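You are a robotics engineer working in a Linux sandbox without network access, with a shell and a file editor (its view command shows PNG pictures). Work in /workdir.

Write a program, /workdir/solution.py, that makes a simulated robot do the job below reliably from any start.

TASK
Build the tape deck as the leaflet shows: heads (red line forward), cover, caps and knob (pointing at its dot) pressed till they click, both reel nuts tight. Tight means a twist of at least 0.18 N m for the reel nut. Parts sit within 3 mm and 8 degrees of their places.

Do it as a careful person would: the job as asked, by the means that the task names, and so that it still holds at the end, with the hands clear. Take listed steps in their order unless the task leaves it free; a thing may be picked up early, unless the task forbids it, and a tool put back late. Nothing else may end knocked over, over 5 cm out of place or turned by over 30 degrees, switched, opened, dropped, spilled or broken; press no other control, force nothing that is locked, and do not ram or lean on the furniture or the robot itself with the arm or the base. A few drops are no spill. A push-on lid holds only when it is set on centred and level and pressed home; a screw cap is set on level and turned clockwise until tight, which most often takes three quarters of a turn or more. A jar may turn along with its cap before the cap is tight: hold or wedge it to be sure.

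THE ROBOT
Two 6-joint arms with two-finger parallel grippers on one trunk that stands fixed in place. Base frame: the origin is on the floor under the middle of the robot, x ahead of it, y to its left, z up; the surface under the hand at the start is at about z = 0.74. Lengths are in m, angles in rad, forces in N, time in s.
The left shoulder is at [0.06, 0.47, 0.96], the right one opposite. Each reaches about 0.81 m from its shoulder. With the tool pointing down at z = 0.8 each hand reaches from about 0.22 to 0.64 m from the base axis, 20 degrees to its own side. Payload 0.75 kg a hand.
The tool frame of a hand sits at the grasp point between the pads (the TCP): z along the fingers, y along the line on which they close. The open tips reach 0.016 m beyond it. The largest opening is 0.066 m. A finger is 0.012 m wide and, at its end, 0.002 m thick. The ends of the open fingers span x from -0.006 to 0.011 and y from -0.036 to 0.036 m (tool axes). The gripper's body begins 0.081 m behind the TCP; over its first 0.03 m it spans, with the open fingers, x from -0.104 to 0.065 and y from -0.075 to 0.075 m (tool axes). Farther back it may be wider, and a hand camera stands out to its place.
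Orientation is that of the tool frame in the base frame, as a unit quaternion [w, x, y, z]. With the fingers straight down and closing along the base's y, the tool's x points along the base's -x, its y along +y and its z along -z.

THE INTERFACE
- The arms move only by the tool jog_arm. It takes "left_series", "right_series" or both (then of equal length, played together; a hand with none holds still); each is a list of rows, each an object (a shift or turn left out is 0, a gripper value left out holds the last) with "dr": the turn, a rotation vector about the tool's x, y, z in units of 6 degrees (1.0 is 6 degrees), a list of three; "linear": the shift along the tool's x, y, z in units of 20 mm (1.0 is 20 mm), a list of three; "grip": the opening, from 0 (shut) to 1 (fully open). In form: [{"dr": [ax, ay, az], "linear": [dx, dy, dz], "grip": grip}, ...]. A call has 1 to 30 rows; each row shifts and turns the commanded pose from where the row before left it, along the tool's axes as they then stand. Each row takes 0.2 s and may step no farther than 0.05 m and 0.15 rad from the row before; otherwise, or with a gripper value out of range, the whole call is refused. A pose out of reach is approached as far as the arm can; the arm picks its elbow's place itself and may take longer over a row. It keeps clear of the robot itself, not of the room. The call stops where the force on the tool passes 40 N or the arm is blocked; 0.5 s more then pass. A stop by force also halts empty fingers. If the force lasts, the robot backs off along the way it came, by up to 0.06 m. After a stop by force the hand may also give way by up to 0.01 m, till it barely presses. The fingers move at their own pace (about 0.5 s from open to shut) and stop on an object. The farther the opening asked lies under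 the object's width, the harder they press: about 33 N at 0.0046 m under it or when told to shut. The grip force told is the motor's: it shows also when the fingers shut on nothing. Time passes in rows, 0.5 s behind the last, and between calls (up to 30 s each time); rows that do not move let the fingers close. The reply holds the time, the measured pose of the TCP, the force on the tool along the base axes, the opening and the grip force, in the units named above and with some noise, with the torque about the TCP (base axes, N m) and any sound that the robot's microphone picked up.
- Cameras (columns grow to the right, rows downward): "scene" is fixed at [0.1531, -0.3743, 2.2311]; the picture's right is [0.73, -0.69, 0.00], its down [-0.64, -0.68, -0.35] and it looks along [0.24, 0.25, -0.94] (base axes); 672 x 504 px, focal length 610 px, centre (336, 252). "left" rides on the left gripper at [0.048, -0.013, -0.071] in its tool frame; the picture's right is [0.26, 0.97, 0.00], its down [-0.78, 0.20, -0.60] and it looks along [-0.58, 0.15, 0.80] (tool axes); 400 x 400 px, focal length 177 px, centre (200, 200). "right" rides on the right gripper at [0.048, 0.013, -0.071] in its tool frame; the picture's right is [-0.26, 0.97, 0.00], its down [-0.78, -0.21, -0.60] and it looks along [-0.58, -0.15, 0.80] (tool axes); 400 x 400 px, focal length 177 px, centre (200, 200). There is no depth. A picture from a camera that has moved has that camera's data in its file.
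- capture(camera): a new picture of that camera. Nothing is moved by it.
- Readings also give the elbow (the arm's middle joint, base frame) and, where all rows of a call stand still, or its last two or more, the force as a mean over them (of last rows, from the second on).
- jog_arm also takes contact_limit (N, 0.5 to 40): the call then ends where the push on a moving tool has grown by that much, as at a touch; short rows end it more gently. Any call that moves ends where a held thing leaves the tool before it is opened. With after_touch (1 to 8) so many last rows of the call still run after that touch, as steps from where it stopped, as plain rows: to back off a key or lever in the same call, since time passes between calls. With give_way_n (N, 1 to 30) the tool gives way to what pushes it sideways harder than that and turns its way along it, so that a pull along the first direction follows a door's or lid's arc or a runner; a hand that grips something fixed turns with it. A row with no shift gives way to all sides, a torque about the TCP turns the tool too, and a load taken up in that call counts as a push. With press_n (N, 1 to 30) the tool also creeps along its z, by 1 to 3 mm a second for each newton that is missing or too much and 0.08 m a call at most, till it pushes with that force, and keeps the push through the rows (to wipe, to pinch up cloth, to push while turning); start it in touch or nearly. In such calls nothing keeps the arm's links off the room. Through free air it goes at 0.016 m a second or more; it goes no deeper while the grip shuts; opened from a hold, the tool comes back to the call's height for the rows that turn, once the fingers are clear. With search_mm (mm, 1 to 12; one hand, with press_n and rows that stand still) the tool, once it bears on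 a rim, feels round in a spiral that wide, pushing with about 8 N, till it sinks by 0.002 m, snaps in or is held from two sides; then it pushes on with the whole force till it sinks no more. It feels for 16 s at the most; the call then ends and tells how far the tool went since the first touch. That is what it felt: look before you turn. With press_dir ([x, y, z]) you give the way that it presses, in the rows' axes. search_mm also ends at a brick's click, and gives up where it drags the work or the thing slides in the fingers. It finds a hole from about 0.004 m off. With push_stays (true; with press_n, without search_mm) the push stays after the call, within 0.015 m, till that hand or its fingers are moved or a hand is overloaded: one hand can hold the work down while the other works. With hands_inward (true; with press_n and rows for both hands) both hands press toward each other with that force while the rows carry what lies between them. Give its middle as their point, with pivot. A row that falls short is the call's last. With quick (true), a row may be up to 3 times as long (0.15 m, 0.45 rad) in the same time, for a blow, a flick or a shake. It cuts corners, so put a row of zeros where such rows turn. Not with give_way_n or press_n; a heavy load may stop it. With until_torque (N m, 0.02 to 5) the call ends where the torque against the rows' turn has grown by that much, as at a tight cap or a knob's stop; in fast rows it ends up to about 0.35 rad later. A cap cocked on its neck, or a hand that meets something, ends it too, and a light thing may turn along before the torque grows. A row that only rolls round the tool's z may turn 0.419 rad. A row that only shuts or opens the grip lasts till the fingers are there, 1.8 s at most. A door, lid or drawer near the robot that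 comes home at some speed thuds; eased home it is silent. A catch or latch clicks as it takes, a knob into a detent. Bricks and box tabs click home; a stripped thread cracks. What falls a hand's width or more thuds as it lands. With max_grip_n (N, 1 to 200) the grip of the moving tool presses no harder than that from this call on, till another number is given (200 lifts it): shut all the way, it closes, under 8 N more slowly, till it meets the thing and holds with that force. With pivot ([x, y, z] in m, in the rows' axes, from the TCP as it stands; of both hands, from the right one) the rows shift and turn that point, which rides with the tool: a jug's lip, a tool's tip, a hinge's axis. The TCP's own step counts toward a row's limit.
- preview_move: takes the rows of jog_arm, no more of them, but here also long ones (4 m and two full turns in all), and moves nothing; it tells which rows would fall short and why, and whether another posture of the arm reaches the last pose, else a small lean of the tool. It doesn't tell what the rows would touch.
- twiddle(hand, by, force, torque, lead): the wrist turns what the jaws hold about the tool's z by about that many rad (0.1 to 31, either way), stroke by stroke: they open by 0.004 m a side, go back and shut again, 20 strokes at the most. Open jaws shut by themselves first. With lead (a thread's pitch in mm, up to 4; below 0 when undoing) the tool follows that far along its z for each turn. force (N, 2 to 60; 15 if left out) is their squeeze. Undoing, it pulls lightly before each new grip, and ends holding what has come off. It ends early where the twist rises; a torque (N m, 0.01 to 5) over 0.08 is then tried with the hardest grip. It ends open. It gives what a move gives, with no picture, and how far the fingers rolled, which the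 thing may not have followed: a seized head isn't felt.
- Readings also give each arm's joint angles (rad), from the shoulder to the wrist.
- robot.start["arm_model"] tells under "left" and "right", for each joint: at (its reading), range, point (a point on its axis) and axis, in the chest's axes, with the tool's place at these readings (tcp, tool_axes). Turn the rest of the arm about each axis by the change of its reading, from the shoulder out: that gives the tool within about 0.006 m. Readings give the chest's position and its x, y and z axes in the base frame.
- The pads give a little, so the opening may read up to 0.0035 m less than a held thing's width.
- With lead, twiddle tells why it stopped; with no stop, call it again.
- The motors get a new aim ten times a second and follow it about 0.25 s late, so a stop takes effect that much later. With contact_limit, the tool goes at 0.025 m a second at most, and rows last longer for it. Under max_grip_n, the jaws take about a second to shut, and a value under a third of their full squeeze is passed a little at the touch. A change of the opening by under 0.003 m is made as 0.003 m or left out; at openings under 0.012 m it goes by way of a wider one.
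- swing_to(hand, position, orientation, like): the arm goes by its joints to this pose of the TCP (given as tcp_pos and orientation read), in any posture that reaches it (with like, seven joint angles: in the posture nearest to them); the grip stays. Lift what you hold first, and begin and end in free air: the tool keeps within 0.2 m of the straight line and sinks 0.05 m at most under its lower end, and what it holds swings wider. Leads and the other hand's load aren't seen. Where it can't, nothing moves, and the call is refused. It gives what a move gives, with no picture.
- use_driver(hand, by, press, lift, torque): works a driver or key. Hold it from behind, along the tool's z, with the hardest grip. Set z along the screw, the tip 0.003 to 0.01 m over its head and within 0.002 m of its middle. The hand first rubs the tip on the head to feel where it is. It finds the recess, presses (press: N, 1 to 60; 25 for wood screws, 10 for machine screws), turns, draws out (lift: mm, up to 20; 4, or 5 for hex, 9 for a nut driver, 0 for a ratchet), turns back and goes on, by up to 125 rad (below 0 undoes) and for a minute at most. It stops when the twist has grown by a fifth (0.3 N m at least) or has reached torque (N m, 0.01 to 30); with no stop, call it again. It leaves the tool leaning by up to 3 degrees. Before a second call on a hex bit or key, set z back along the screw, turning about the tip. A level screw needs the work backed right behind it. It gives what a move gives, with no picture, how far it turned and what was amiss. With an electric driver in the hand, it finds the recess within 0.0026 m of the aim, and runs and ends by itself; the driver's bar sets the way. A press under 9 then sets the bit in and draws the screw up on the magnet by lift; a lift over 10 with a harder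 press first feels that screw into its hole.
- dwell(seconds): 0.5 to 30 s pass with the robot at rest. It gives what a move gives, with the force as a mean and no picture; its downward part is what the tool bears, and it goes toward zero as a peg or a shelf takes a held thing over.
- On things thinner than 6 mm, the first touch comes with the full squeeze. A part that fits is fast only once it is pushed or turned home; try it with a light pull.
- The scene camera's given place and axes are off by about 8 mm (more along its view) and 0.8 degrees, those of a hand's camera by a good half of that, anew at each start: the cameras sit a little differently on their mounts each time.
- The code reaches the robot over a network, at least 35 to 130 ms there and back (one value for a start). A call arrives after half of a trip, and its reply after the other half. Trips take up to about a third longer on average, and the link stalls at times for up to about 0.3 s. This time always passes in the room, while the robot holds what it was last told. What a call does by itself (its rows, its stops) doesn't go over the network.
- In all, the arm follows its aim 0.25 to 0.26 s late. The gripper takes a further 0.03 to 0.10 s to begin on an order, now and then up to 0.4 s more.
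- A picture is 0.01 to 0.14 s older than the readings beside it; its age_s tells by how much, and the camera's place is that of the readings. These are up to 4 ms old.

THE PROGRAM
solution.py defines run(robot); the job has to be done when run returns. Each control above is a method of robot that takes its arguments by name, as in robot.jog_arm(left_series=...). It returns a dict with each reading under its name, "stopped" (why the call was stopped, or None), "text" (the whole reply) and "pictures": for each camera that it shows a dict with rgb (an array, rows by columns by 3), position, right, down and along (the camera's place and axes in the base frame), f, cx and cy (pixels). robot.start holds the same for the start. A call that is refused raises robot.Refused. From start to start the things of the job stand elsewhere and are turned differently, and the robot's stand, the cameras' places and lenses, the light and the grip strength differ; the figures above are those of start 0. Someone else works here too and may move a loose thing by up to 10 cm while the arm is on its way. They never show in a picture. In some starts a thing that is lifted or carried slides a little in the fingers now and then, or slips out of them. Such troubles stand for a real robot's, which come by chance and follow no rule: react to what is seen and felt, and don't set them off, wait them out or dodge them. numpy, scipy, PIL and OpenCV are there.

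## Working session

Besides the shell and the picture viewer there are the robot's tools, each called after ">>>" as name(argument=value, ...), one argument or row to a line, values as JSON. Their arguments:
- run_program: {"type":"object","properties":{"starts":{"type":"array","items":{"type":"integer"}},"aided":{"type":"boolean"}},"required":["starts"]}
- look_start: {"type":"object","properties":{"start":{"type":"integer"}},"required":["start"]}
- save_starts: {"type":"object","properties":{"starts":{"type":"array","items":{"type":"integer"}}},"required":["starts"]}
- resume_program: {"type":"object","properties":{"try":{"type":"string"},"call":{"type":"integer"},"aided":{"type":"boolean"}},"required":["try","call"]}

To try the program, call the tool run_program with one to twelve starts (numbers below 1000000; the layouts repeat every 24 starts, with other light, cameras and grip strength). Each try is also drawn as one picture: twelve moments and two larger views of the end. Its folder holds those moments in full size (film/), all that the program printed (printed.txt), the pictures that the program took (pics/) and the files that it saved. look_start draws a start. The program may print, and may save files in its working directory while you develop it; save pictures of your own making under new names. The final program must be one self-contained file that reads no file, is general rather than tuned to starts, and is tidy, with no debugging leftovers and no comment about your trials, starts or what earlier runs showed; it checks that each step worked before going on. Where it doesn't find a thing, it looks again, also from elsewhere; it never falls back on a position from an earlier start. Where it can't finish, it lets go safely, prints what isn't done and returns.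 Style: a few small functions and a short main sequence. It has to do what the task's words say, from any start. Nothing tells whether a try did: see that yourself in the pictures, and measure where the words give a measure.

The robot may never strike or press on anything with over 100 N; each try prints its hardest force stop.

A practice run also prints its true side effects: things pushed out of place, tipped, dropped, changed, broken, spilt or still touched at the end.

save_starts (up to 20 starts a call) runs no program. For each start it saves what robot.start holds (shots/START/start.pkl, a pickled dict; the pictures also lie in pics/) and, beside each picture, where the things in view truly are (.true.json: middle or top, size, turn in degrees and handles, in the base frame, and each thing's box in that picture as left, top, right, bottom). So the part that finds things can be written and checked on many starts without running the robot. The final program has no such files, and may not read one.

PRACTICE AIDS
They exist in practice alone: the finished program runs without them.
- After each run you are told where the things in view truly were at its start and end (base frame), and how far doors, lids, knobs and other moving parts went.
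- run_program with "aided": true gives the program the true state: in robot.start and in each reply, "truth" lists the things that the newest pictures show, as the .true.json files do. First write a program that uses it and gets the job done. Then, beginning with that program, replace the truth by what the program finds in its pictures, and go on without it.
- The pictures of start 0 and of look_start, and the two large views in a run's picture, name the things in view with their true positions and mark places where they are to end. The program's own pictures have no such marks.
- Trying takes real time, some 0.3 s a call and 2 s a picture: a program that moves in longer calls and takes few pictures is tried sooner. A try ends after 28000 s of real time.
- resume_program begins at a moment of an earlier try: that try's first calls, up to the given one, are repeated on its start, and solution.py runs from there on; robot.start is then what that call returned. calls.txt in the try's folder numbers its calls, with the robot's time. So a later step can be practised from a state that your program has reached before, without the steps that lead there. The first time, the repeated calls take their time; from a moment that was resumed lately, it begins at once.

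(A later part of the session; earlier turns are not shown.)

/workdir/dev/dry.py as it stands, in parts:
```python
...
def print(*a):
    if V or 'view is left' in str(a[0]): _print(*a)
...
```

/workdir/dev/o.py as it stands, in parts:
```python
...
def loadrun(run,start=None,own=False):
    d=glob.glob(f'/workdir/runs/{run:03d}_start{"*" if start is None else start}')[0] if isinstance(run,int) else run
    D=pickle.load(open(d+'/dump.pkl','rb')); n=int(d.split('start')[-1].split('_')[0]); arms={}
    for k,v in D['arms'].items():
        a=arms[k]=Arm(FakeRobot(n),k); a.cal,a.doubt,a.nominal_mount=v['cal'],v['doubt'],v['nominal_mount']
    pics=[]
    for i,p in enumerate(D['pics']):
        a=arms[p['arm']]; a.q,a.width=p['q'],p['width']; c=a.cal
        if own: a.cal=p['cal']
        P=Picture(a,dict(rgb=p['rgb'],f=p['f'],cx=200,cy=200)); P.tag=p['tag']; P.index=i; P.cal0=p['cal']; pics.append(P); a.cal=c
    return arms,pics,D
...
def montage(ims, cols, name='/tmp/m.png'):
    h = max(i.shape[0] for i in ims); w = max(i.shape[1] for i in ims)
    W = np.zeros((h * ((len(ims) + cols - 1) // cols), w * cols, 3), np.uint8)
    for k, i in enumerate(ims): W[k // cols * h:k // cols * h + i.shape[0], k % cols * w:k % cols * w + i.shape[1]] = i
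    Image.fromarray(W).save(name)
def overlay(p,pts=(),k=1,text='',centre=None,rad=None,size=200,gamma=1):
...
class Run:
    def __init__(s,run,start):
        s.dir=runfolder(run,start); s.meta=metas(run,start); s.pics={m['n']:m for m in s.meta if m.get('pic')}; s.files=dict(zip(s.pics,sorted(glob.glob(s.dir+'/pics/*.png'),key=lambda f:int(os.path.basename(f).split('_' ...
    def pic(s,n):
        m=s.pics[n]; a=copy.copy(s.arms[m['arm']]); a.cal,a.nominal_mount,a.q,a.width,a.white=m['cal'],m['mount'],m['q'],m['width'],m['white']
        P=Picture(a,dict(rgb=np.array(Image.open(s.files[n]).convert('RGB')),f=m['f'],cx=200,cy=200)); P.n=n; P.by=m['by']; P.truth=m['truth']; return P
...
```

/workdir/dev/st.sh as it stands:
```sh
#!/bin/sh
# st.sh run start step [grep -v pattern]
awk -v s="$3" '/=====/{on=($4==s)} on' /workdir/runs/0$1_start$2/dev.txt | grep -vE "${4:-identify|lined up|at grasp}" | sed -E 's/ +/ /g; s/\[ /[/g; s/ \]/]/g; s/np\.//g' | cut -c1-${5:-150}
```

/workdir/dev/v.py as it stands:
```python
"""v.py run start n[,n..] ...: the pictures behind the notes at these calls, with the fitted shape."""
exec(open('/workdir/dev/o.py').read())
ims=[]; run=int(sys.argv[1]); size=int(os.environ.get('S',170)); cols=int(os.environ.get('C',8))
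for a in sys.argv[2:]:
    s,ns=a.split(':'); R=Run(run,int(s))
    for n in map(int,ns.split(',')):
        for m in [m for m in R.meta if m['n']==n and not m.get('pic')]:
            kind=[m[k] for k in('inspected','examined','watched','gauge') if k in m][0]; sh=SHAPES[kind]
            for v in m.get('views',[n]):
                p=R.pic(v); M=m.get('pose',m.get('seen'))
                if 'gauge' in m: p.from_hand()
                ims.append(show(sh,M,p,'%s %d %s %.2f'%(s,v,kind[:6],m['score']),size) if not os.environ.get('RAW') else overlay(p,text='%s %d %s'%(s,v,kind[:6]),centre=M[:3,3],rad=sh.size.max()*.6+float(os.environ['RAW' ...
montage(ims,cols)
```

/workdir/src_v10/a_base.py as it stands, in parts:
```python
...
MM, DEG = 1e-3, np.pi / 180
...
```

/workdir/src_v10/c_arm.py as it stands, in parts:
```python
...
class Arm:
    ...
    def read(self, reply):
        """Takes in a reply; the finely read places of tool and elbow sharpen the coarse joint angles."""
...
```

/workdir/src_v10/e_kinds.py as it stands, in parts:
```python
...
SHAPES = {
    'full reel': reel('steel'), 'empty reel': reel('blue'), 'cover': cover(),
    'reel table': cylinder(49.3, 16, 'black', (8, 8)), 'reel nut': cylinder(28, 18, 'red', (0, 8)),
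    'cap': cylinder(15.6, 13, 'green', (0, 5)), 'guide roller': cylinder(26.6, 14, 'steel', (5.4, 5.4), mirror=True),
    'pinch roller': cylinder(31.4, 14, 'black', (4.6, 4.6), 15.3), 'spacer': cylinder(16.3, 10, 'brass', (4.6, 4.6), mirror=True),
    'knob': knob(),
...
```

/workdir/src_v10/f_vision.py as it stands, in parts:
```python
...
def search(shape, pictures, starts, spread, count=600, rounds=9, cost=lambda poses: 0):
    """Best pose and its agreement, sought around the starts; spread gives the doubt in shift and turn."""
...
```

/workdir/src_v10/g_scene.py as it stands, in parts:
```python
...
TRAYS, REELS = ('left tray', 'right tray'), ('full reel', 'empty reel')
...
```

View /tmp/m1.png

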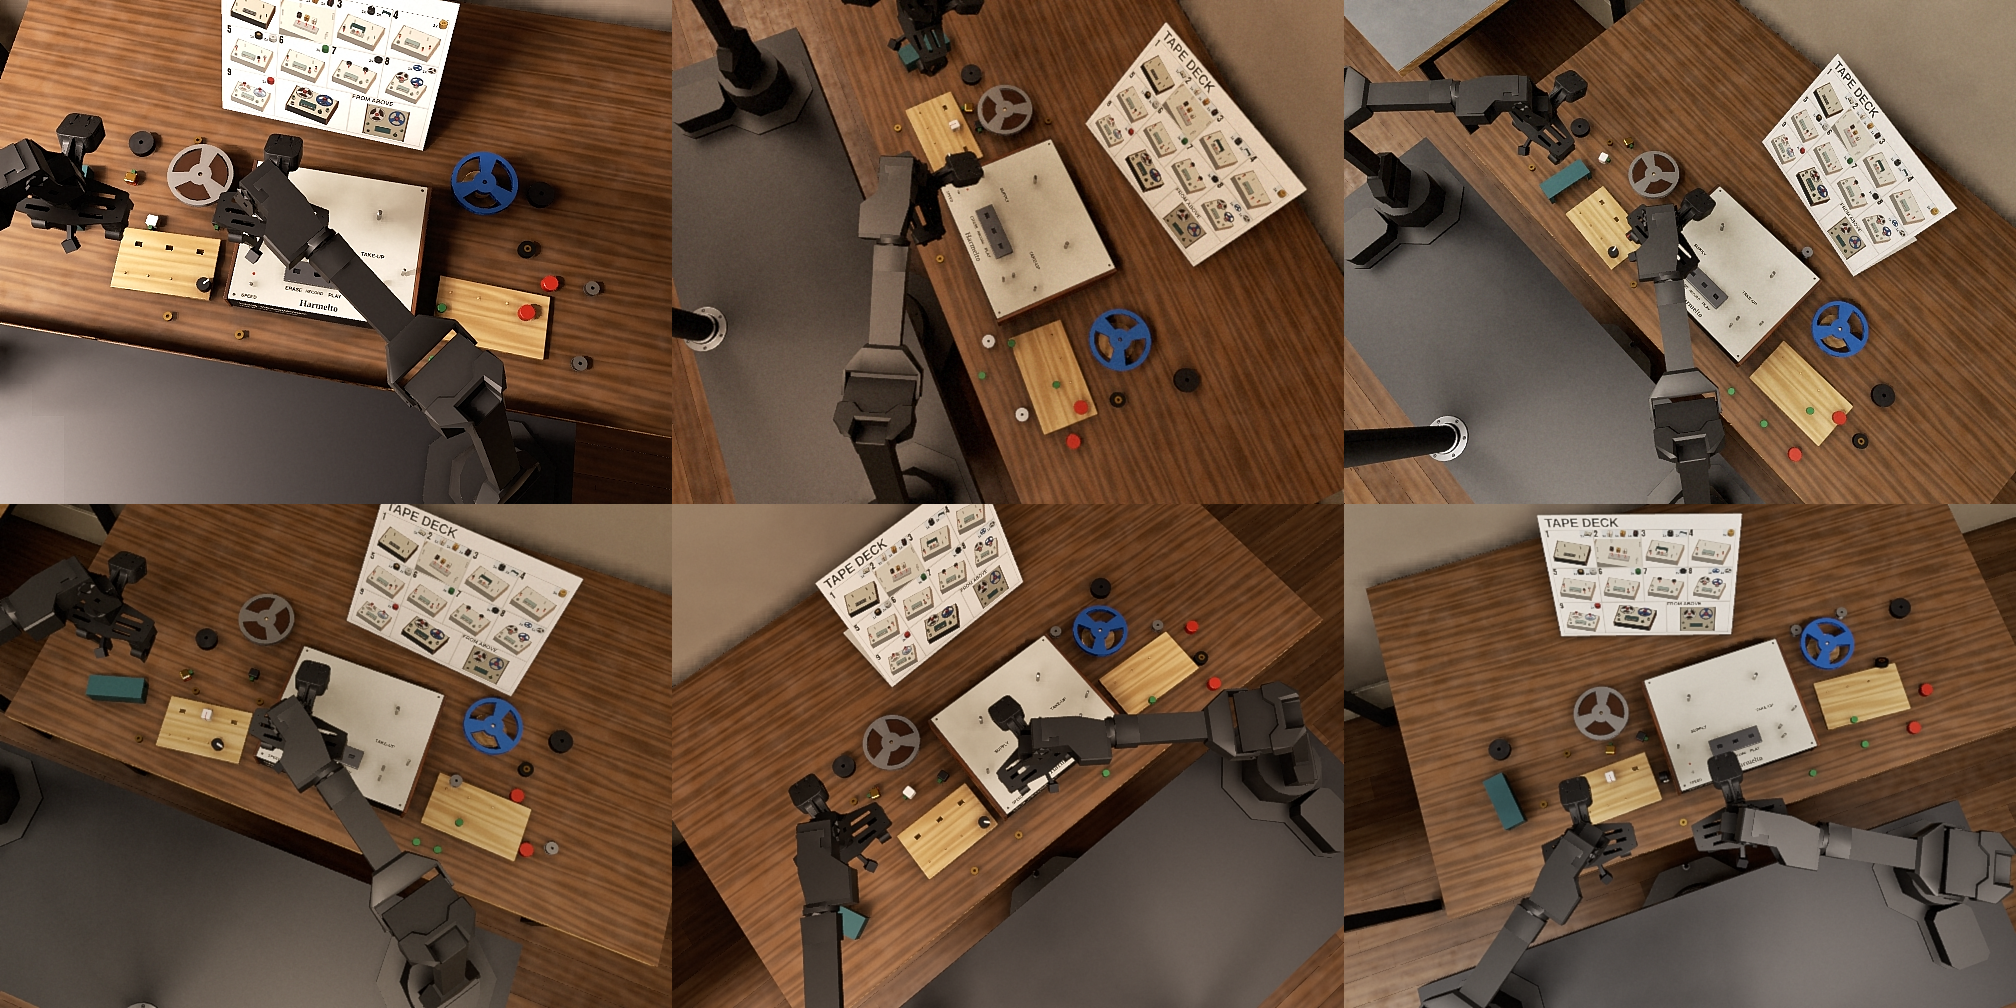

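```bash
cd /workdir && export OMP_NUM_THREADS=1 OPENBLAS_NUM_THREADS=1 && sed -i 's/Arm(s.robot,k)/Arm(s.robot,k,[])/; s/Arm(FakeRobot(n),k)/Arm(FakeRobot(n),k,[])/' dev/o.py && C=6 S=200 RAW=.02 python3 dev/v.py 31 98:608 100:481,493 101:798 && cp /tmp/m.png /tmp/m2.png
```

```text
(no output)
```

View /tmp/m2.png

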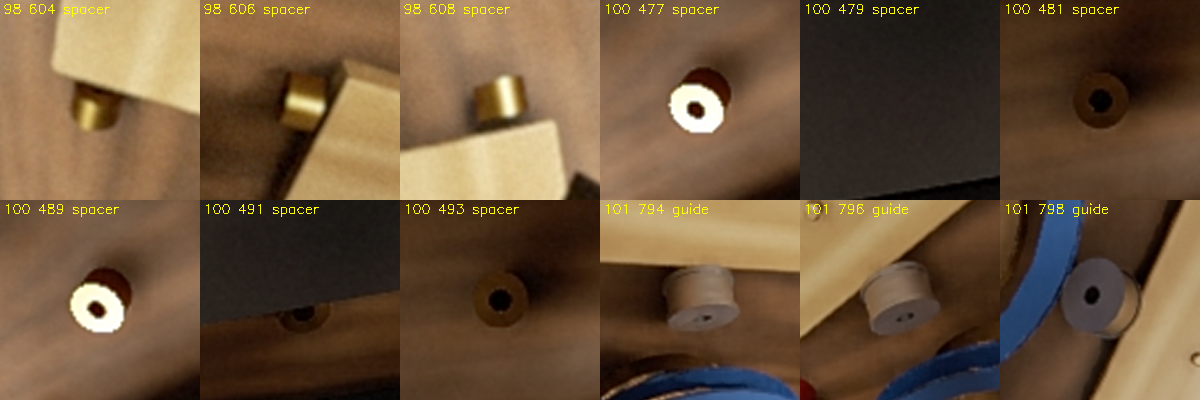

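```bash
cd /workdir && export OMP_NUM_THREADS=1 OPENBLAS_NUM_THREADS=1 && cat > /tmp/a.py <<'E'
exec(open('/workdir/dev/o.py').read())
R=Run(31,100)
for n in (477,479,481,489,491):
    p=R.pic(n); print(n,p.arm.name,(p.camera[:3,3]-p.arm.cal[:3])*1e3, p.camera[:3,2], p.q)
ims=[]
for d in sorted(glob.glob('/workdir/runs/031_*')+glob.glob('/workdir/runs/025_*')):
    run,s=int(d.split('/')[-1][:3]),int(d.split('start')[-1]); R=Run(run,s)
    for m in R.meta:
        if 'inspected' in m and .33<m['score']<.62:
            p=R.pic(m['views'][0]); ims.append((m['score'],overlay(p,text='%d %s %.2f'%(s,m['inspected'][:7],m['score']),centre=m['pose'][:3,3],rad=SHAPES[m['inspected']].size.max()*.6+.015,size=130,gamma=.8)))
ims.sort(key=lambda x:x[0]); print(len(ims)); montage([i for _,i in ims],10,'/tmp/m2.png')
E
python3 /tmp/a.py
```

```text
477 right [224.906 251.17  -98.991] [-0.405  0.693 -0.596] [ 0.899  0.216  2.331 -2.36  -0.297  0.689]
479 right [  93.607  326.373 -105.315] [ 0.809 -0.048 -0.586] [ 1.242  0.288  2.195 -0.509  0.578  1.588]
481 right [192.782 333.563 -70.256] [-0.241  0.046 -0.969] [ 1.29   0.38   2.045 -0.552  0.771 -1.481]
489 right [ 222.657  247.128 -100.321] [-0.415  0.684 -0.601] [ 0.896  0.212  2.342  0.771  0.313 -2.45 ]
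491 right [  99.794  328.187 -102.086] [ 0.808 -0.05  -0.587] [ 1.226  0.287  2.18   2.646 -0.58  -1.582]
27
```

View /tmp/m2.png

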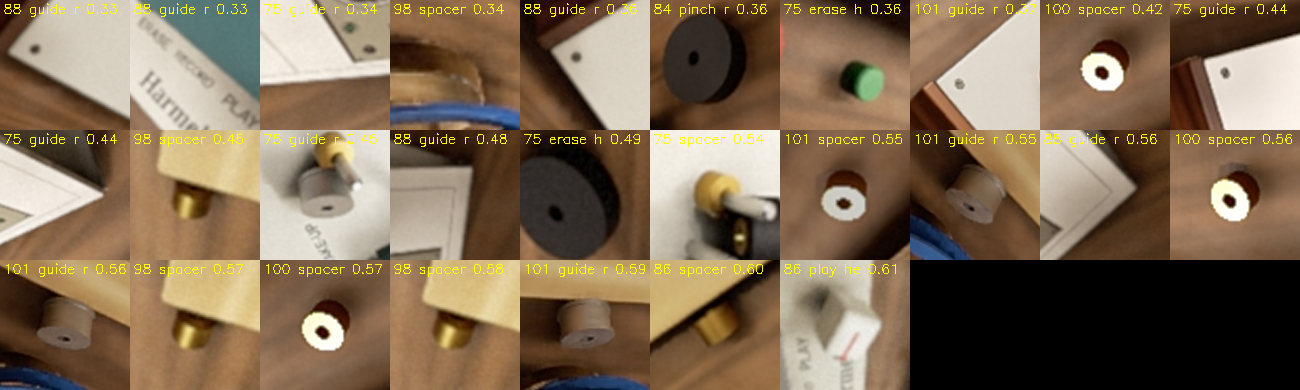

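```bash
cd /workdir && dev/st.sh 31 98 1 'identify|lined up|at grasp|orient' 170; grep -n "passed its limit\|blocked" runs/031_start*/jog.txt | sed -E 's/ +/ /g; s/\[ /[/g' | cut -c1-260
```

```text
 98 186 ===== 1 record head
 106 201 inspected record head [17.89 403.34 -64.5] -> record head [18.72 403.16 -64.5] up [0. -1. 0.] score 1.14
 106 201 move left tool z [-0.06 0.34 -0.94] x [-0.16 0.93 0.34] way [0. 0. 1.] cost 5.8
 108 211 hover record head score 1.51 moved [0.78 -0.67 0.]
 116 222 gripped 21.0 of 22.0 miss in tool [-0.06 -0.9 0.78 3.35 4.01 3.61]
 118 224 gauge 1.16 was 1.06 shift [-0.26 -0.02 0.59] turn [-0. -1.98 0.] w 21.0
 118 224 next False [-115. -20. 11.5] up [0. -1. 0.] tool z [0.34 -0.06 -0.94] cost 5.7
 120 228 gauge 0.89 was 0.79 shift [-0.5 -0.01 0.53] turn [-0. -1.35 0.] w 21.0
 124 234 set down [0.33 0.67 0.04]
 136 256 inspected record head [-115. -20. 11.5] -> record head [-115.54 -19.22 10.] up [0. -1. 0.] score 1.47
 136 256 move right tool z [0.76 -0.11 -0.64] x [0.64 -0.09 0.77] way [0. 0. 1.] cost 2.3
 138 259 hover record head score 1.51 moved [0.75 0.42 0.]
 145 269 gripped 20.8 of 22.0 miss in tool [-1. -0.96 -0.37 0.44 4.41 -6.08]
 147 270 gauge 1.20 was 0.99 shift [-0.33 -0.04 -0.29] turn [0. 0.61 -0.] w 20.8
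 147 270 next True [-68. 12. 17.5] up [0. 0. 1.] tool z [0. 0.64 -0.77] cost 1.1
 149 274 gauge 0.82 was 0.42 shift [0.89 -0.01 2.1] turn [-0. 1.54 -0.] w 20.8
 156 298 searched False [1.18 1.78 6.72] sank
 158 299 gauge 1.07 was 0.41 shift [2.51 0.04 0.26] turn [-0. 17.59 -0.] SLID w 20.8
 165 326 searched False [0.91 -3.96 4.21] sank
 167 330 pressed False [0.53 -4.06 3.42] [-1.4, -0.7, 2.7]
 175 347 examined record head [-0.13 -5.07 4.59 0. 0. -11.84] score 0.79
 177 350 deck 1.00 [-0.4 -0.67 0. -0. -0. 1.26]
 185 364 inspected record head [-68. 12. 20.] -> record head [-66.86 7.23 23.53] up [0.01 -0.98 -0.19] score 1.07
 185 364 move right tool z [0.01 0.77 -0.63] x [0.02 0.63 0.77] way [0. 0. 1.] cost 5.1
 189 381 hover record head score 1.25 moved [-1.16 0.09 0.]
 199 396 PRINT Trouble with the record head: the right hand has met something.
 199 396 TROUBLE the right hand has met something
 205 407 deck 1.00 [0.03 -0.8 0. -0. -0. 0.61]
 209 415 examined record head [-0.25 -4.86 4.41 0. 0. -11.11] score 0.82
 211 418 deck 1.00 [-0.53 -1.17 0. -0. -0. 1.13]
 219 436 inspected record head [-68.02 7.32 23.53] -> record head [-66.94 8. 23.47] up [0.98 -0.12 -0.14] score 1.13
 219 436 move right tool z [0.09 0.62 -0.78] x [-0.07 0.79 0.61] way [0. 0. 1.] cost 8.5
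 223 449 hover record head score 1.09 moved [0.37 -0.24 0.]
 229 457 gripped 21.0 of 20.0 miss in tool [0.38 -2.13 1.64 5. 0.71 -0.52]
 231 458 gauge 0.58 was 0.45 shift [-0.13 -0.01 -0.6] turn [0. 0.22 -0.] w 21.0
 231 458 next False [-115. -20. 18.] up [0. 0. 1.] tool z [0.15 0.85 -0.5] cost 6.6
 233 464 gauge 0.60 was 0.35 shift [-0.72 0. 0.49] turn [0. 5.69 0.] w 21.0
 238 471 set down [0.08 0.61 -0.45]
 249 487 inspected record head [-115. -20. 18.] -> record head [-115.67 -24.41 10.] up [0. -1. 0.] score 1.36
 249 487 move right tool z [0.1 0.76 -0.64] x [0.09 0.64 0.77] way [0. 0. 1.] cost 3.5
 252 497 hover record head score 1.35 moved [-0.38 -0.23 0.]
 259 506 gripped 21.0 of 22.0 miss in tool [5.07 1.92 -1.22 -5.38 5.77 -21.87]
 261 508 gauge 1.05 was 0.90 shift [0.28 -0.03 0.37] turn [0. 2.65 -0.] w 21.0
 261 508 next True [-68. 12. 17.5] up [0. 0. 1.] tool z [0. 0.64 -0.77] cost 1.1
 263 514 gauge 0.68 was 0.59 shift [-0.07 0.07 0.56] turn [-0. 1.49 -0.] w 21.0
 270 536 searched False [0.91 1.25 5.09] sank
 272 537 gauge 0.87 was 0.73 shift [0.17 0.22 0.27] turn [0. 0.78 -0.] w 20.8
 278 561 searched False [-0.01 -0.84 3.25] sank
 280 566 pressed False [-0.02 -0.62 0.68] [-1.1, 1.1, -0.3]
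 288 581 examined record head [-0.49 -2.53 1.98 0. 0. -0.82] score 1.07
 290 585 deck 1.00 [-0.14 -1.11 0. -0. -0. 0.83]
 298 598 pushed home False [2.9 -5.27 -2.73] [-1.2, 0.6, 2.6]
 305 613 examined record head [0.48 -2.55 1.92 0. 0. -5.99] score 0.86
 307 617 deck 1.00 [-0.45 -0.79 0. -0. -0. 0.54]
 317 633 pushed home False [3.24 -4.58 -3.14] [-1.0, 0.2, 2.7]
 323 642 examined record head [-0.08 -2.66 2.04 0. 0. -3.23] score 1.02
 325 645 deck 1.00 [-0.07 -0.88 0. -0. -0. 0.05]
 335 662 pushed home False [2.15 -5.05 -2.85] [-1.4, 1.2, 1.1]
 341 670 examined record head [0.13 -2.87 1.75 0. 0. -2.76] score 1.08
 343 674 deck 1.00 [-0.18 -1.03 0. -0. -0. 0.83]
 355 698 pushed home True [1.35 6.84 -3.5] [0.6, -1.2, 1.9]
 362 713 examined record head [1.01 0.55 0.7 0. 0. 0.68] score 1.13
runs/031_start111/jog.txt:841:1099 2220.4 r press 6 {'press_n': 5} stopped in row 5 (right hand): the force on the tool passed its limit at 40 N (the readings are from after the stop); the commanded pose is now the measured one q [656 823 930 -80 1272 -2430] t
runs/031_start98/jog.txt:135:199 395.5 r follow 3 stopped in row 3 (right hand): the force on the tool passed its limit at 40 N (the readings are from after the stop); the commanded pose is now the measured one q [563 935 1056 1070 920 1582] tip [-66.5 4.25 15
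```

```bash
cd /workdir && dev/st.sh 31 98 17 'identify|lined up|orient' 170; dev/st.sh 31 106 8 'identify|lined up|orient' 170
```

```text
1277 2520 ===== 17 empty reel
1284 2536 inspected empty reel [140.05 -311.47 -32.5] -> empty reel [139.86 -311.62 -32.5] up [0. 0. 1.] score 1.38
1284 2536 move right tool z [0.56 0.32 -0.77] x [0.66 0.38 0.64] way [0. 0. 1.] cost 1.3
1286 2538 hover empty reel score 1.20 moved [0.57 -0.67 0.]
1293 2548 at grasp, miss in tool [0.9 0.6 -0.03 -1.69 3.17 -6.93]
1294 2549 gripped 0.0 of 42.0 miss in tool [7.19 -5.65 0.3 -1.22 13.59 -15.15]
1296 2552 PRINT Trouble with the empty reel: the fingers did not close on it properly.
1296 2552 TROUBLE the fingers did not close on it properly
1301 2562 deck 0.95 [0.1 -0.55 0. -0. -0. 0.42]
1309 2577 inspected empty reel [140.43 -312.3 -32.5] -> empty reel [136.04 -316.03 -32.5] up [0. 0. 1.] score 1.36
1309 2577 move right tool z [0.64 0.09 -0.77] x [-0.76 -0.11 -0.64] way [0. 0. 1.] cost 3.0
1311 2583 hover empty reel score 0.87 moved [-0.16 -0.13 0.]
1318 2593 at grasp, miss in tool [-2.21 0.03 0.4 -0.06 -8.02 -5.98]
1319 2594 gripped 0.0 of 42.0 miss in tool [-6.18 2.41 -1.37 -1.55 -17.39 -4.34]
1321 2597 PRINT Trouble with the empty reel: the fingers did not close on it properly.
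1321 2597 TROUBLE the fingers did not close on it properly
1326 2607 deck 0.96 [0.12 -0.5 0. -0. -0. 0.21]
1335 2626 inspected empty reel [135.87 -316.16 -32.5] -> empty reel [126.51 -315.69 -32.5] up [0. 0. 1.] score 1.37
1335 2626 move right tool z [0.54 0.35 -0.77] x [0.64 0.42 0.64] way [0. 0. 1.] cost 2.9
1337 2628 hover empty reel score 1.14 moved [0.36 -0.12 0.]
1342 2634 at grasp, miss in tool [-0.52 -0.35 0.2 -3.84 -6. -14.77]
1343 2636 gripped 0.0 of 42.0 miss in tool [6.64 -2.64 -0.3 -5.13 9.32 -18.2]
1345 2638 PRINT Trouble with the empty reel: the fingers did not close on it properly.
1345 2638 TROUBLE the fingers did not close on it properly
1349 2647 deck 0.96 [0.56 -0.17 0. -0. -0. 0.34]
1357 2663 inspected empty reel [126.87 -315.82 -32.5] -> empty reel [118.46 -318.59 -32.5] up [0. 0. 1.] score 1.38
1357 2663 move right tool z [0.6 0.24 -0.77] x [0.71 0.28 0.64] way [0. 0. 1.] cost 4.2
1359 2665 hover empty reel score 1.19 moved [-0.06 -0.19 0.]
1366 2676 at grasp, miss in tool [-0.69 -0.28 0.76 -0.08 -0.38 -1.49]
1367 2677 gripped 39.5 of 42.0 miss in tool [3.25 0.31 0.24 -3.78 8.8 -0.6]
1368 2678 PRINT Trouble with the empty reel: it has slipped out of the fingers.
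1368 2678 TROUBLE it has slipped out of the fingers
1372 2688 deck 0.96 [0.12 -0.49 -0. 0. 0. -0.44]
1380 2701 inspected empty reel [114.4 -319.41 -68.5] -> empty reel [114.43 -321.45 -32.5] up [0. 0. 1.] score 1.29
1380 2701 move right tool z [0.41 -0.4 -0.82] x [0.59 -0.57 0.57] way [0. 0. 1.] cost 6.0
1383 2711 hover empty reel score 1.30 moved [0.31 0.58 0.]
1390 2721 at grasp, miss in tool [-1.25 -0.9 0.03 1.63 -3.61 -3.09]
1391 2722 gripped 39.5 of 42.0 miss in tool [-1.47 -1.42 0.29 -0.23 -2.55 -1.88]
1393 2724 gauge 0.86 was 0.57 shift [1.16 0.06 1.53] turn [0. 0.26 0.] w 39.5
1393 2724 next True [58. -80. 22.] up [0. 0. 1.] tool z [0.54 0.2 -0.82] cost 0.5
1395 2727 gauge 0.82 was 0.51 shift [0.67 0.05 1.59] turn [0. 0.89 0.] w 39.5
1400 2740 searched False [-1.01 0.02 12.28] sank
1402 2745 pressed False [-1.13 -0.09 11.61] [-1.9, -0.9, -0.6]
1409 2754 examined empty reel [0.39 -0.24 -0.56 0. 0. 85.1] score 1.22
 535 1060 ===== 8 guide roller
 541 1070 inspected guide roller [148.1 -214.12 -67.5] -> guide roller [148.25 -213.57 -67.5] up [0. 0. 1.] score 0.93
 541 1070 move right tool z [0.06 0.11 -0.99] x [0.48 0.87 0.13] way [0. 0. 1.] cost 0.3
 543 1073 hover guide roller score 0.70 moved [0.57 0.04 0.]
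 550 1082 at grasp, miss in tool [-2.94 -0.07 1.83 4.37 -8.88 2.12]
 551 1083 gripped 23.2 of 26.6 miss in tool [-3.19 -0.09 1.61 4.75 -11.58 3.72]
 553 1085 gauge 0.64 was 0.21 shift [0.71 0. 1.41] turn [0. 0.28 0.] w 23.2
 553 1085 next True [-40. 138. 17.] up [0. 0. 1.] tool z [0.11 0.07 -0.99] cost 0.1
 556 1095 gauge 0.20 was 0.00 shift [0.46 0.04 2.14] turn [0. -4.53 0.] w 23.2
 562 1110 searched False [-0.25 -0.35 2.14] sank
 564 1114 pressed False [-0.18 -0.33 2.08] [-1.0, -0.6, 2.2]
 571 1125 examined guide roller [0.88 -0.42 2.01 0. 0. 0.] score 0.38
 573 1129 deck 1.00 [-0.24 0.04 -0. -0. 0. -0.05]
 573 1129 PRINT Trouble with the guide roller: there is no way to get at it.
 573 1129 TROUBLE there is no way to get at it
 576 1131 deck 1.00 [-0.46 -0.05 -0. -0. 0. -0.23]
 580 1139 examined guide roller [0.47 -0.64 1.39 0. 0. 0.] score 0.47
```

```bash
cd /workdir && grep -oh "heard:[^/|]*" runs/031_start*/jog.txt | sort | uniq -c; for s in 96 98 100 101 102 104 105 106 109 111; do for k in 18 19; do echo "$s $k: $(dev/st.sh 31 $s $k x 200 | grep -c pecked) pecks; $(dev/st.sh 31 $s $k x 200 | grep -c turned) strokes; $(dev/st.sh 31 $s $k x 200 | grep stroke | cut -d' ' -f4-20 | head -1)"; dev/st.sh 31 $s $k x 130 | grep turned | tail -3 | cut -d' ' -f4-30; done; done 2>&1 | head -64
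```

```text
      2 heard: pop
      9 heard: pop 
     39 heard: snap
     52 heard: snap 
      1 heard: thud 
96 18: 2 pecks; 29 strokes; left sweep 80 tool z [0.61 0. -0.79] cost 4.1
[0.67 -0.07 -75.21] tip [59.34 75.95 32.8] w 26.4 [3.9, -5.5, -3.4] [-0.12, -0.08, 0.11] None
[-0.01 -0.13 -72.25] tip [59.22 78.2 37.77] w 26.4 [3.0, -1.1, 4.5] [0.05, 0.1, -0.31] stopped in row 19 (left ha
[-0.34 0.22 -5.66] tip [62.21 78.47 36.1] w 26.4 [1.1, 1.2, 0.1] [-0.04, -0.01, -0.23] stopped in row 3 (left han
96 19: 2 pecks; 21 strokes; right sweep 110 tool z [0. 0.5 -0.87] cost 2.7
[0.04 0.33 -107.59] tip [62.17 -81.43 36.76] w 26.4 [0.4, -1.7, -2.3] [0.04, -0.13, 0.08] None
[0.09 -0.21 -98.16] tip [62.4 -80.69 37.95] w 26.4 [-1.7, -0.5, 4.3] [-0.11, 0.11, -0.32] stopped in row 27 (righ
[0.21 -0.14 -9.83] tip [59.18 -75.39 39.82] w 26.4 [-0.9, -0.8, 0.3] [0.09, -0.15, -0.27] stopped in row 3 (right
98 18: 2 pecks; 41 strokes; left sweep 60 tool z [0.61 0. -0.79] cost 5.0
[0.43 0.35 -55.67] tip [61.21 75.66 37.9] w 26.5 [-3.0, -0.3, -0.7] [0.01, -0.24, 0.08] None
[-0.12 -0.19 -32.89] tip [62.37 76.71 38.73] w 26.5 [-0.2, 0.7, 4.0] [-0.07, 0.17, -0.36] stopped in row 9 (left 
[-0.1 0.37 -2.65] tip [63.36 79.08 38.44] w 26.7 [-2.3, 1.7, -1.7] [-0.05, -0.06, -0.22] stopped in row 3 (left h
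98 19: 6 pecks; 46 strokes; right sweep 50 tool z [0.3 0.53 -0.79] cost 5.6
[0.48 -0.11 -47.89] tip [63.29 -79.25 38.32] w 27.0 [1.8, 0.4, 0.4] [0.0, -0.08, 0.11] None
[-0.48 0.43 -8.19] tip [60.29 -78.01 33.08] w 27.0 [-1.2, -0.1, -0.6] [-0.02, -0.16, -0.33] stopped in row 3 (rig
[-0.42 -0.06 -2.2] tip [61.22 -76.54 39.58] w 27.0 [-1.3, 0.4, -2.7] [0.06, -0.09, -0.16] stopped in row 3 (right
100 18: 2 pecks; 20 strokes; stroke right sweep 120 tool z [-0.04 0.25 -0.97] cost 2.0
[0.24 0.09 -115.75] tip [61.32 79.05 35.23] w 26.4 [2.1, 0.9, 0.7] [-0.06, -0.06, 0.06] None
[-0.32 -0.04 -90.83] tip [60.35 80.62 36.6] w 27.0 [-0.3, 1.0, 4.8] [-0.12, 0.04, -0.32] stopped in row 24 (right
[-0.06 -0.48 -21.15] tip [58.66 84.86 37.97] w 26.4 [-0.3, -0.2, -3.3] [0.05, -0.12, -0.19] stopped in row 6 (rig
100 19: 2 pecks; 21 strokes; right sweep 120 tool z [0.13 0.02 -0.99] cost 1.8
[-0.49 -0.34 -114.8] tip [58.55 -79.11 36.42] w 26.4 [-2.5, -1.7, 0.7] [0.06, -0.11, 0.28] None
[0.04 0.21 -4.97] tip [60.1 -79.67 37.09] w 26.7 [-0.4, 0.3, 1.7] [-0.04, 0.01, -0.29] stopped in row 3 (right ha
[-0.43 0.05 -5.09] tip [57.68 -79.95 36.76] w 26.4 [0.7, -0.7, 2.3] [-0.07, 0.0, -0.28] stopped in row 3 (right h
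101 18: 6 pecks; 20 strokes; right sweep 120 tool z [-0.09 0.24 -0.97] cost 2.1
[0.42 0.38 -115.73] tip [62.38 79.89 36.74] w 26.4 [-1.6, -3.4, -1.0] [0.34, -0.07, 0.08] None
[-0.48 0.28 -78.36] tip [58.22 80.17 32.61] w 26.4 [0.2, -1.4, 0.9] [0.11, 0.02, -0.27] stopped in row 21 (right 
[0.27 -1.07 -15.32] tip [57.37 84.94 36.22] w 26.7 [1.4, -0.1, -4.4] [0.07, 0.06, -0.17] stopped in row 5 (right 
101 19: 3 pecks; 21 strokes; right sweep 120 tool z [0. -0. -1.] cost 1.8
[-0.16 -0.79 -115.01] tip [59.68 -78.17 35.55] w 26.4 [1.2, 0.7, 1.9] [0.06, 0.18, 0.26] None
[0.13 0.04 -3.74] tip [58.91 -80.04 35.98] w 26.7 [-0.9, 1.2, -2.9] [0.07, -0.09, -0.3] stopped in row 3 (right h
[-0.34 0.14 -3.74] tip [57.04 -79.51 36.31] w 26.7 [-0.8, -1.0, 0.3] [0.01, -0.04, -0.31] stopped in row 3 (right
102 18: 2 pecks; 20 strokes; stroke right sweep 120 tool z [-0.04 0.25 -0.97] cost 2.0
turned [-0.45 -0.25 -116.57] tip [63.74 78.21 37.04] w 26.9 [-2.1, -3.4, -1.2] [0.33, -0.08, 0.07] None
turned [-0.03 -0.72 -74.59] tip [61.2 81.33 36.26] w 26.4 [0.1, 0.3, 1.9] [-0.11, -0.05, -0.36] stopped in row 19 (right
turned [-0.18 -0.42 -1.69] tip [57.37 81.78 37.01] w 26.9 [-1.7, -1.7, -3.0] [0.05, -0.08, -0.21] stopped in row 3 (righ
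102 19: 2 pecks; 20 strokes; stroke right sweep 120 tool z [-0.13 0.02 -0.99] cost 1.8
[0.16 -0.11 -115.32] tip [59.03 -79.01 36.25] w 26.6 [2.9, 2.5, -0.7] [0.23, 0.22, 0.03] None
[0.1 -0.19 -113.78] tip [59.23 -78.76 37.87] w 26.6 [-1.1, 0.9, 0.7] [-0.07, 0.0, -0.26] stopped in row 30 (right
[-0.29 -0.71 -7.42] tip [59.31 -80.3 36.33] w 26.4 [-1.2, 0.4, 0.9] [-0.04, 0.02, -0.3] stopped in row 3 (right h
104 18: 2 pecks; 20 strokes; stroke right sweep 120 tool z [-0.09 0.49 -0.87] cost 2.5
turned [-0.39 -0.06 -117.21] tip [61.99 79.35 37.16] w 26.4 [-1.0, -1.3, -1.0] [-0.17, 0.13, 0.02] None
turned [-0.32 -0.71 -89.52] tip [60.07 80.31 37.93] w 26.4 [-1.0, -0.7, 3.9] [0.09, -0.01, -0.32] stopped in row 23 (rig
turned [-0.6 -0.87 -21.92] tip [59.8 87.39 40.04] w 26.7 [0.3, 0.0, -4.3] [0.11, -0.07, -0.12] stopped in row 7 (right h
104 19: 2 pecks; 21 strokes; right sweep 120 tool z [0. -0. -1.] cost 1.8
[0.23 0.47 -115.8] tip [58.81 -79.12 36.29] w 26.7 [2.1, 1.4, 0.2] [0.03, -0.2, 0.21] None
[0.26 0.27 -9.93] tip [58.45 -79.69 38.] w 26.4 [0.8, 1.4, 0.7] [0.01, 0.05, -0.34] stopped in row 4 (right hand)
[-0.05 -0.1 -10.76] tip [59.46 -80.35 38.44] w 26.4 [1.0, 1.1, 0.8] [0.08, 0.02, -0.34] stopped in row 4 (right h
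105 18: 2 pecks; 20 strokes; stroke right sweep 120 tool z [-0.09 0.49 -0.87] cost 2.5
turned [0.63 0.1 -115.92] tip [62.35 78.81 37.1] w 26.4 [-0.5, -0.8, -0.9] [0.21, -0.02, 0.06] None
[-0.22 -0.48 -104.54] tip [60.46 79.96 37.27] w 26.6 [0.2, 0.9, 4.3] [-0.17, 0.15, -0.35] stopped in row 27 (righ
[0.5 -0.04 -2.58] tip [58.39 83.56 37.97] w 27.0 [-1.0, 0.6, -3.4] [0.07, -0.04, -0.37] stopped in row 3 (right h
105 19: 2 pecks; 20 strokes; right sweep 120 tool z [-0.02 0.13 -0.99] cost 1.9
[-0.04 -0.36 -115.63] tip [58.14 -79.99 35.2] w 26.2 [-4.1, -1.5, -0.5] [-0.15, 0.12, 0.08] None
[-0.2 0.15 -96.57] tip [58.96 -79.96 36.37] w 27.0 [0.8, 1.1, -0.2] [-0.11, -0.01, -0.36] stopped in row 25 (righ
[-0.03 -0.53 -31.88] tip [59.66 -77.32 36.67] w 26.4 [-1.9, 0.0, -2.6] [-0.1, -0.34, -0.32] stopped in row 9 (rig
106 18: 5 pecks; 20 strokes; stroke right sweep 120 tool z [-0.09 0.49 -0.87] cost 2.5
[-0.49 -0.47 -116.26] tip [62.23 79.49 36.9] w 26.9 [-7.3, -7.7, 1.1] [0.2, 0.09, 0.07] None
[-0.26 -0.93 -85.69] tip [63.98 81.27 35.46] w 26.4 [-1.8, -0.1, 4.1] [-0.26, 0.03, -0.4] stopped in row 22 (righ
[-0.28 0.04 -3.85] tip [58.08 84.05 37.1] w 26.6 [-1.0, -0.1, -2.9] [0.06, 0.01, -0.28] stopped in row 3 (right h
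106 19: 2 pecks; 21 strokes; right sweep 120 tool z [0. -0. -1.] cost 1.8
[-0.04 -0.63 -115.22] tip [60.39 -78.31 36.92] w 27.0 [1.2, 0.3, 6.5] [0.02, 0.1, 0.12] None
[0.29 0.12 -11.15] tip [58.48 -79.77 35.56] w 26.4 [-0.8, 0.2, 3.7] [-0.12, 0.02, -0.23] stopped in row 4 (right 
[-0.15 -0.06 -8.3] tip [59. -79.99 36.24] w 26.5 [0.7, 1.0, 1.8] [-0.16, 0.06, -0.28] stopped in row 3 (right han
```

```bash
cd /workdir && export OMP_NUM_THREADS=1 OPENBLAS_NUM_THREADS=1 && cat > /tmp/a.py <<'E'
exec(open('/workdir/dev/o.py').read())
import re
for d in sorted(glob.glob('/workdir/runs/031_*')+glob.glob('/workdir/runs/025_*')):
    run,s=int(d.split('/')[-1][:3]),int(d.split('start')[-1]); R=Run(run,s); last=None; txt=open(d+'/dev.txt').read().split('\n'); out=[]
    for m in R.meta:
        if 'inspected' in m: last=m
        if m.get('pic') and m['by'].startswith('pick<') and last['inspected'] in REELS+('cover','reel table'):
            p=R.pic(m['n']); sh=SHAPES[last['inspected']]
            pose,sc=search(sh,[p],last['pose'][None],[2*MM,2*MM,0,0,0,.03]); pose2,sc2=search(sh,[p],last['pose'][None],[2*MM,2*MM,2*MM,0,0,.03],1200)
            g=[l for l in txt if 'gripped' in l and m['n']<int(l.split()[0])<m['n']+14]
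            out.append('%s %.2f>%.2f %s %s'%(last['inspected'][:5],sc,sc2,np.round((pose2-pose)[:3,3]*1e3,1),g[0].split()[3] if g else ''))
    print(s,' | '.join(out))
E
python3 /tmp/a.py 2>&1 | sed -E 's/ +/ /g; s/\[ /[/g'
```

```text
73 cover 1.74>1.75 [-0.1 0. 1. ] 45.8 | cover 1.76>1.82 [-0.1 0.1 1.2] 45.1 | reel 1.29>1.29 [-0.2 0.1 0.7] 48.6 | reel 1.13>1.19 [-0. -0.2 2.4] 47.3 | reel 1.17>1.17 [-0. -0. 0.8] 47.6 | full 0.81>0.89 [0.3 -2.6 -1.4] 16.4 | empty 1.45>1.45 [-0. 0.1 0. ] 40.3
75 cover 1.68>1.72 [-0.4 0. -1.2] 46.0 | cover 1.50>1.52 [-0. -0.3 1.4] 44.8 | reel 1.19>1.19 [0. 0. -0.3] 45.6 | reel 1.24>1.23 [-0. -0.3 0.8] 47.9 | full 0.96>0.96 [-0.1 0.1 0.1] 16.0 | empty 1.43>1.43 [-0. -0. 0.2] 40.7
79 cover 1.77>1.78 [-0. -0. -0.4] 46.1 | reel 1.16>1.16 [0.1 -0. 0.1] 46.3 | reel 1.15>1.14 [0. -0.1 0.4] 48.8 | full 0.95>1.02 [-0.2 -2.5 -0.9] 15.7 | empty 1.42>1.42 [-0. 0. 0.] 40.0
83 cover 1.58>1.58 [0.1 -0. 0.5] 45.2 | cover 1.77>1.79 [-0. -0.1 0.5] 45.2 | cover 1.34>1.43 [-0.1 -1.7 6.7] 44.6 | cover 1.35>1.54 [0.5 -1.7 6.7] 44.6 | reel 1.15>1.17 [-0.2 0.1 0.7] 48.8 | reel 1.21>1.21 [-0. -0.6 2.2] 46.0 | reel 1.19>1.20 [0.1 -0. -0.6] 47.0 | full 0.85>0.92 [0.4 -3.2 -1.5] 16.0 | empty 1.48>1.49 [0.1 0. -0.2] 40.2
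84 cover 1.74>1.73 [0. -0. 0.3] 45.9 | reel 1.15>1.18 [-0.2 -0.3 -1.9] 45.3 | reel 1.14>1.14 [-0. -0.1 0.9] 47.7 | full 0.92>0.93 [0.1 -0.3 -0.2] 15.3 | empty 1.38>1.38 [0. 0. -0.] 39.6
86 cover 1.63>1.63 [-0. -0. 0.1] 46.1 | reel 1.16>1.17 [-0.1 -0.2 -0.8] 48.2 | reel 1.13>1.21 [0.8 0.2 -2.9] 48.8 | full 0.82>0.91 [-1.6 -2.8 -1.3] 15.4 | empty 1.42>1.45 [-0. -0.2 -1.1] 40.3
88 cover 1.80>1.82 [0.1 -0.1 1.1] 45.8 | cover 1.67>1.69 [0.1 0.1 0.8] 45.8 | reel 1.19>1.23 [-0.1 0.4 3.1] 46.4 | reel 1.21>1.22 [-0.4 0.3 2.1] 46.7 | reel 1.24>1.24 [-0.1 0.1 0.9] 45.2 | reel 1.08>1.10 [-0.2 0.2 -1.4] 48.4 | full 0.98>0.99 [-0.2 1.6 0.7] 16.2 | empty 1.48>1.52 [-0.1 0.1 -0.8] 21.2 | empty 1.32>1.33 [0. 0.1 -0.4] 39.7
92 cover 1.80>1.81 [0.2 -0.1 1.3] 46.0 | cover 1.62>1.65 [0. 0.1 -0.9] 46.0 | cover 1.80>1.80 [-0. 0.1 0.4] 46.0 | cover 0.00>0.06 [-3.9 4.2 -9.5] 46.0 | reel 1.21>1.23 [0.1 0.6 2.7] 46.7 | reel 1.12>1.14 [0.2 -0.1 1.1] 48.3 | reel 1.22>1.22 [0.1 0. 0.6] 46.7 | full 0.74>0.81 [2.1 -2.1 -1.1] 12.9 | empty 1.46>1.48 [-0.1 0.1 -0.5] 40.3
93 cover 1.75>1.75 [0. 0. -0.] 46.1 | reel 1.23>1.23 [-0. 0.1 0.7] 46.1 | reel 1.16>1.16 [-0. -0. -0.2] 45.4 | full 0.89>0.95 [0.8 -1. -0.8] 16.0 | empty 1.29>1.40 [0.1 0.1 -1.2] 39.7
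100 cover 1.72>1.72 [0. 0. 0.] 45.8 | reel 1.20>1.23 [0.4 0.4 3.1] 45.2 | reel 1.21>1.22 [0.2 -0.4 1.8] 48.7 | full 0.97>0.97 [-0. 0.1 0. ] 15.9 | empty 1.43>1.45 [0. 0.1 -0.4] 40.3
101 cover 1.68>1.67 [0.1 -0. 0.4] 45.9 | reel 1.16>1.17 [-0.1 0.1 1.8] 45.9 | reel 1.20>1.20 [-0. 0.1 1.1] 45.9 | reel 1.21>1.23 [0. 0.2 1.8] 48.5 | full 0.86>0.93 [0.1 -2.3 -0.9] 15.5 | empty 1.31>1.33 [0. 0.1 -0.3] 40.3
102 cover 1.69>1.70 [0.2 -0.1 0.7] 46.1 | reel 1.18>1.19 [0.1 0.1 1.5] 45.6 | reel 1.27>1.29 [0.1 0.1 -0.7] 49.0 | full 0.88>0.88 [0.1 0.5 0.2] 16.1 | empty 1.41>1.50 [-0. -0.2 -1.1] 40.8
104 cover 1.66>1.70 [0.3 0. -1.2] 45.9 | reel 1.14>1.13 [0.1 0.2 1.1] 48.0 | reel 1.13>1.17 [0.5 0. 2.3] 48.0 | full 0.97>1.01 [1. -0.1 -0.6] 18.6 | empty 1.45>1.49 [0.1 -0.1 0.8] 39.9
105 cover 1.76>1.76 [0. 0. -0.1] 46.0 | reel 1.24>1.26 [-0.2 0.2 1.8] 48.8 | reel 1.23>1.23 [0. -0. 0.1] 45.8 | reel 1.07>1.10 [0.2 0. 0.8] 45.4 | full 0.94>0.95 [-0.1 0.6 0.3] 17.5 | empty 1.45>1.45 [-0.1 0. 0.1] 40.7
106 cover 1.74>1.74 [0. 0. -0.1] 45.8 | reel 1.03>1.03 [-0.1 -0. 0.8] 47.2 | reel 1.13>1.13 [0. 0. 0.6] 48.8 | full 0.69>0.76 [0.6 -2.2 -1.1] 15.8 | empty 1.46>1.46 [-0. 0. 0.1] 40.3
109 cover 1.59>1.60 [0. 0.1 0.5] 46.0 | reel 1.27>1.27 [-0.1 0.2 1.3] 46.1 | reel 1.28>1.28 [-0. 0. 0.1] 46.7 | full 1.07>1.08 [-0.6 -0.1 0.3] 15.6 | empty 1.52>1.53 [-0.1 -0. -0.5] 41.7
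111 cover 1.70>1.70 [-0.1 0. 0.3] 46.0 | reel 1.17>1.17 [0. 0. -0.] 45.0 | reel 1.22>1.23 [0. 0.1 0.8] 48.4 | full 0.85>0.85 [0.2 -0. 0.1] 16.4 | empty 1.48>1.48 [0. -0. -0.1] 40.3
96 cover 1.56>1.58 [-1.5 0.2 1.4] 46.0 | cover 1.82>1.81 [-0. -0.1 0.2] 44.8 | reel 1.20>1.21 [-0. -0. -0.] 48.8 | reel 1.26>1.30 [0.7 -0. -1.1] 46.0 | full 0.85>0.85 [0.7 -1.2 -0.4] 15.2 | empty 1.36>1.37 [-0. 0. 0.] 39.6
98 cover 1.65>1.65 [0. -0. 0.2] 46.0 | reel 1.11>1.15 [0.1 -0.3 -2.4] 45.7 | reel 1.20>1.20 [-0. -0. 0.2] 47.3 | full 0.86>0.99 [2.9 0.2 -1.8] 13.2 | empty 1.20>1.23 [-0.1 0.1 -0.7] 0.0 | empty 0.88>0.91 [0.2 0.1 -0.6] 0.0 | empty 1.17>1.19 [-0.1 -0. -0.5] 0.0 | empty 1.19>1.22 [0. -0.1 -0.6] 39.5 | empty 1.30>1.30 [-0. 0. -0.1] 39.5
```

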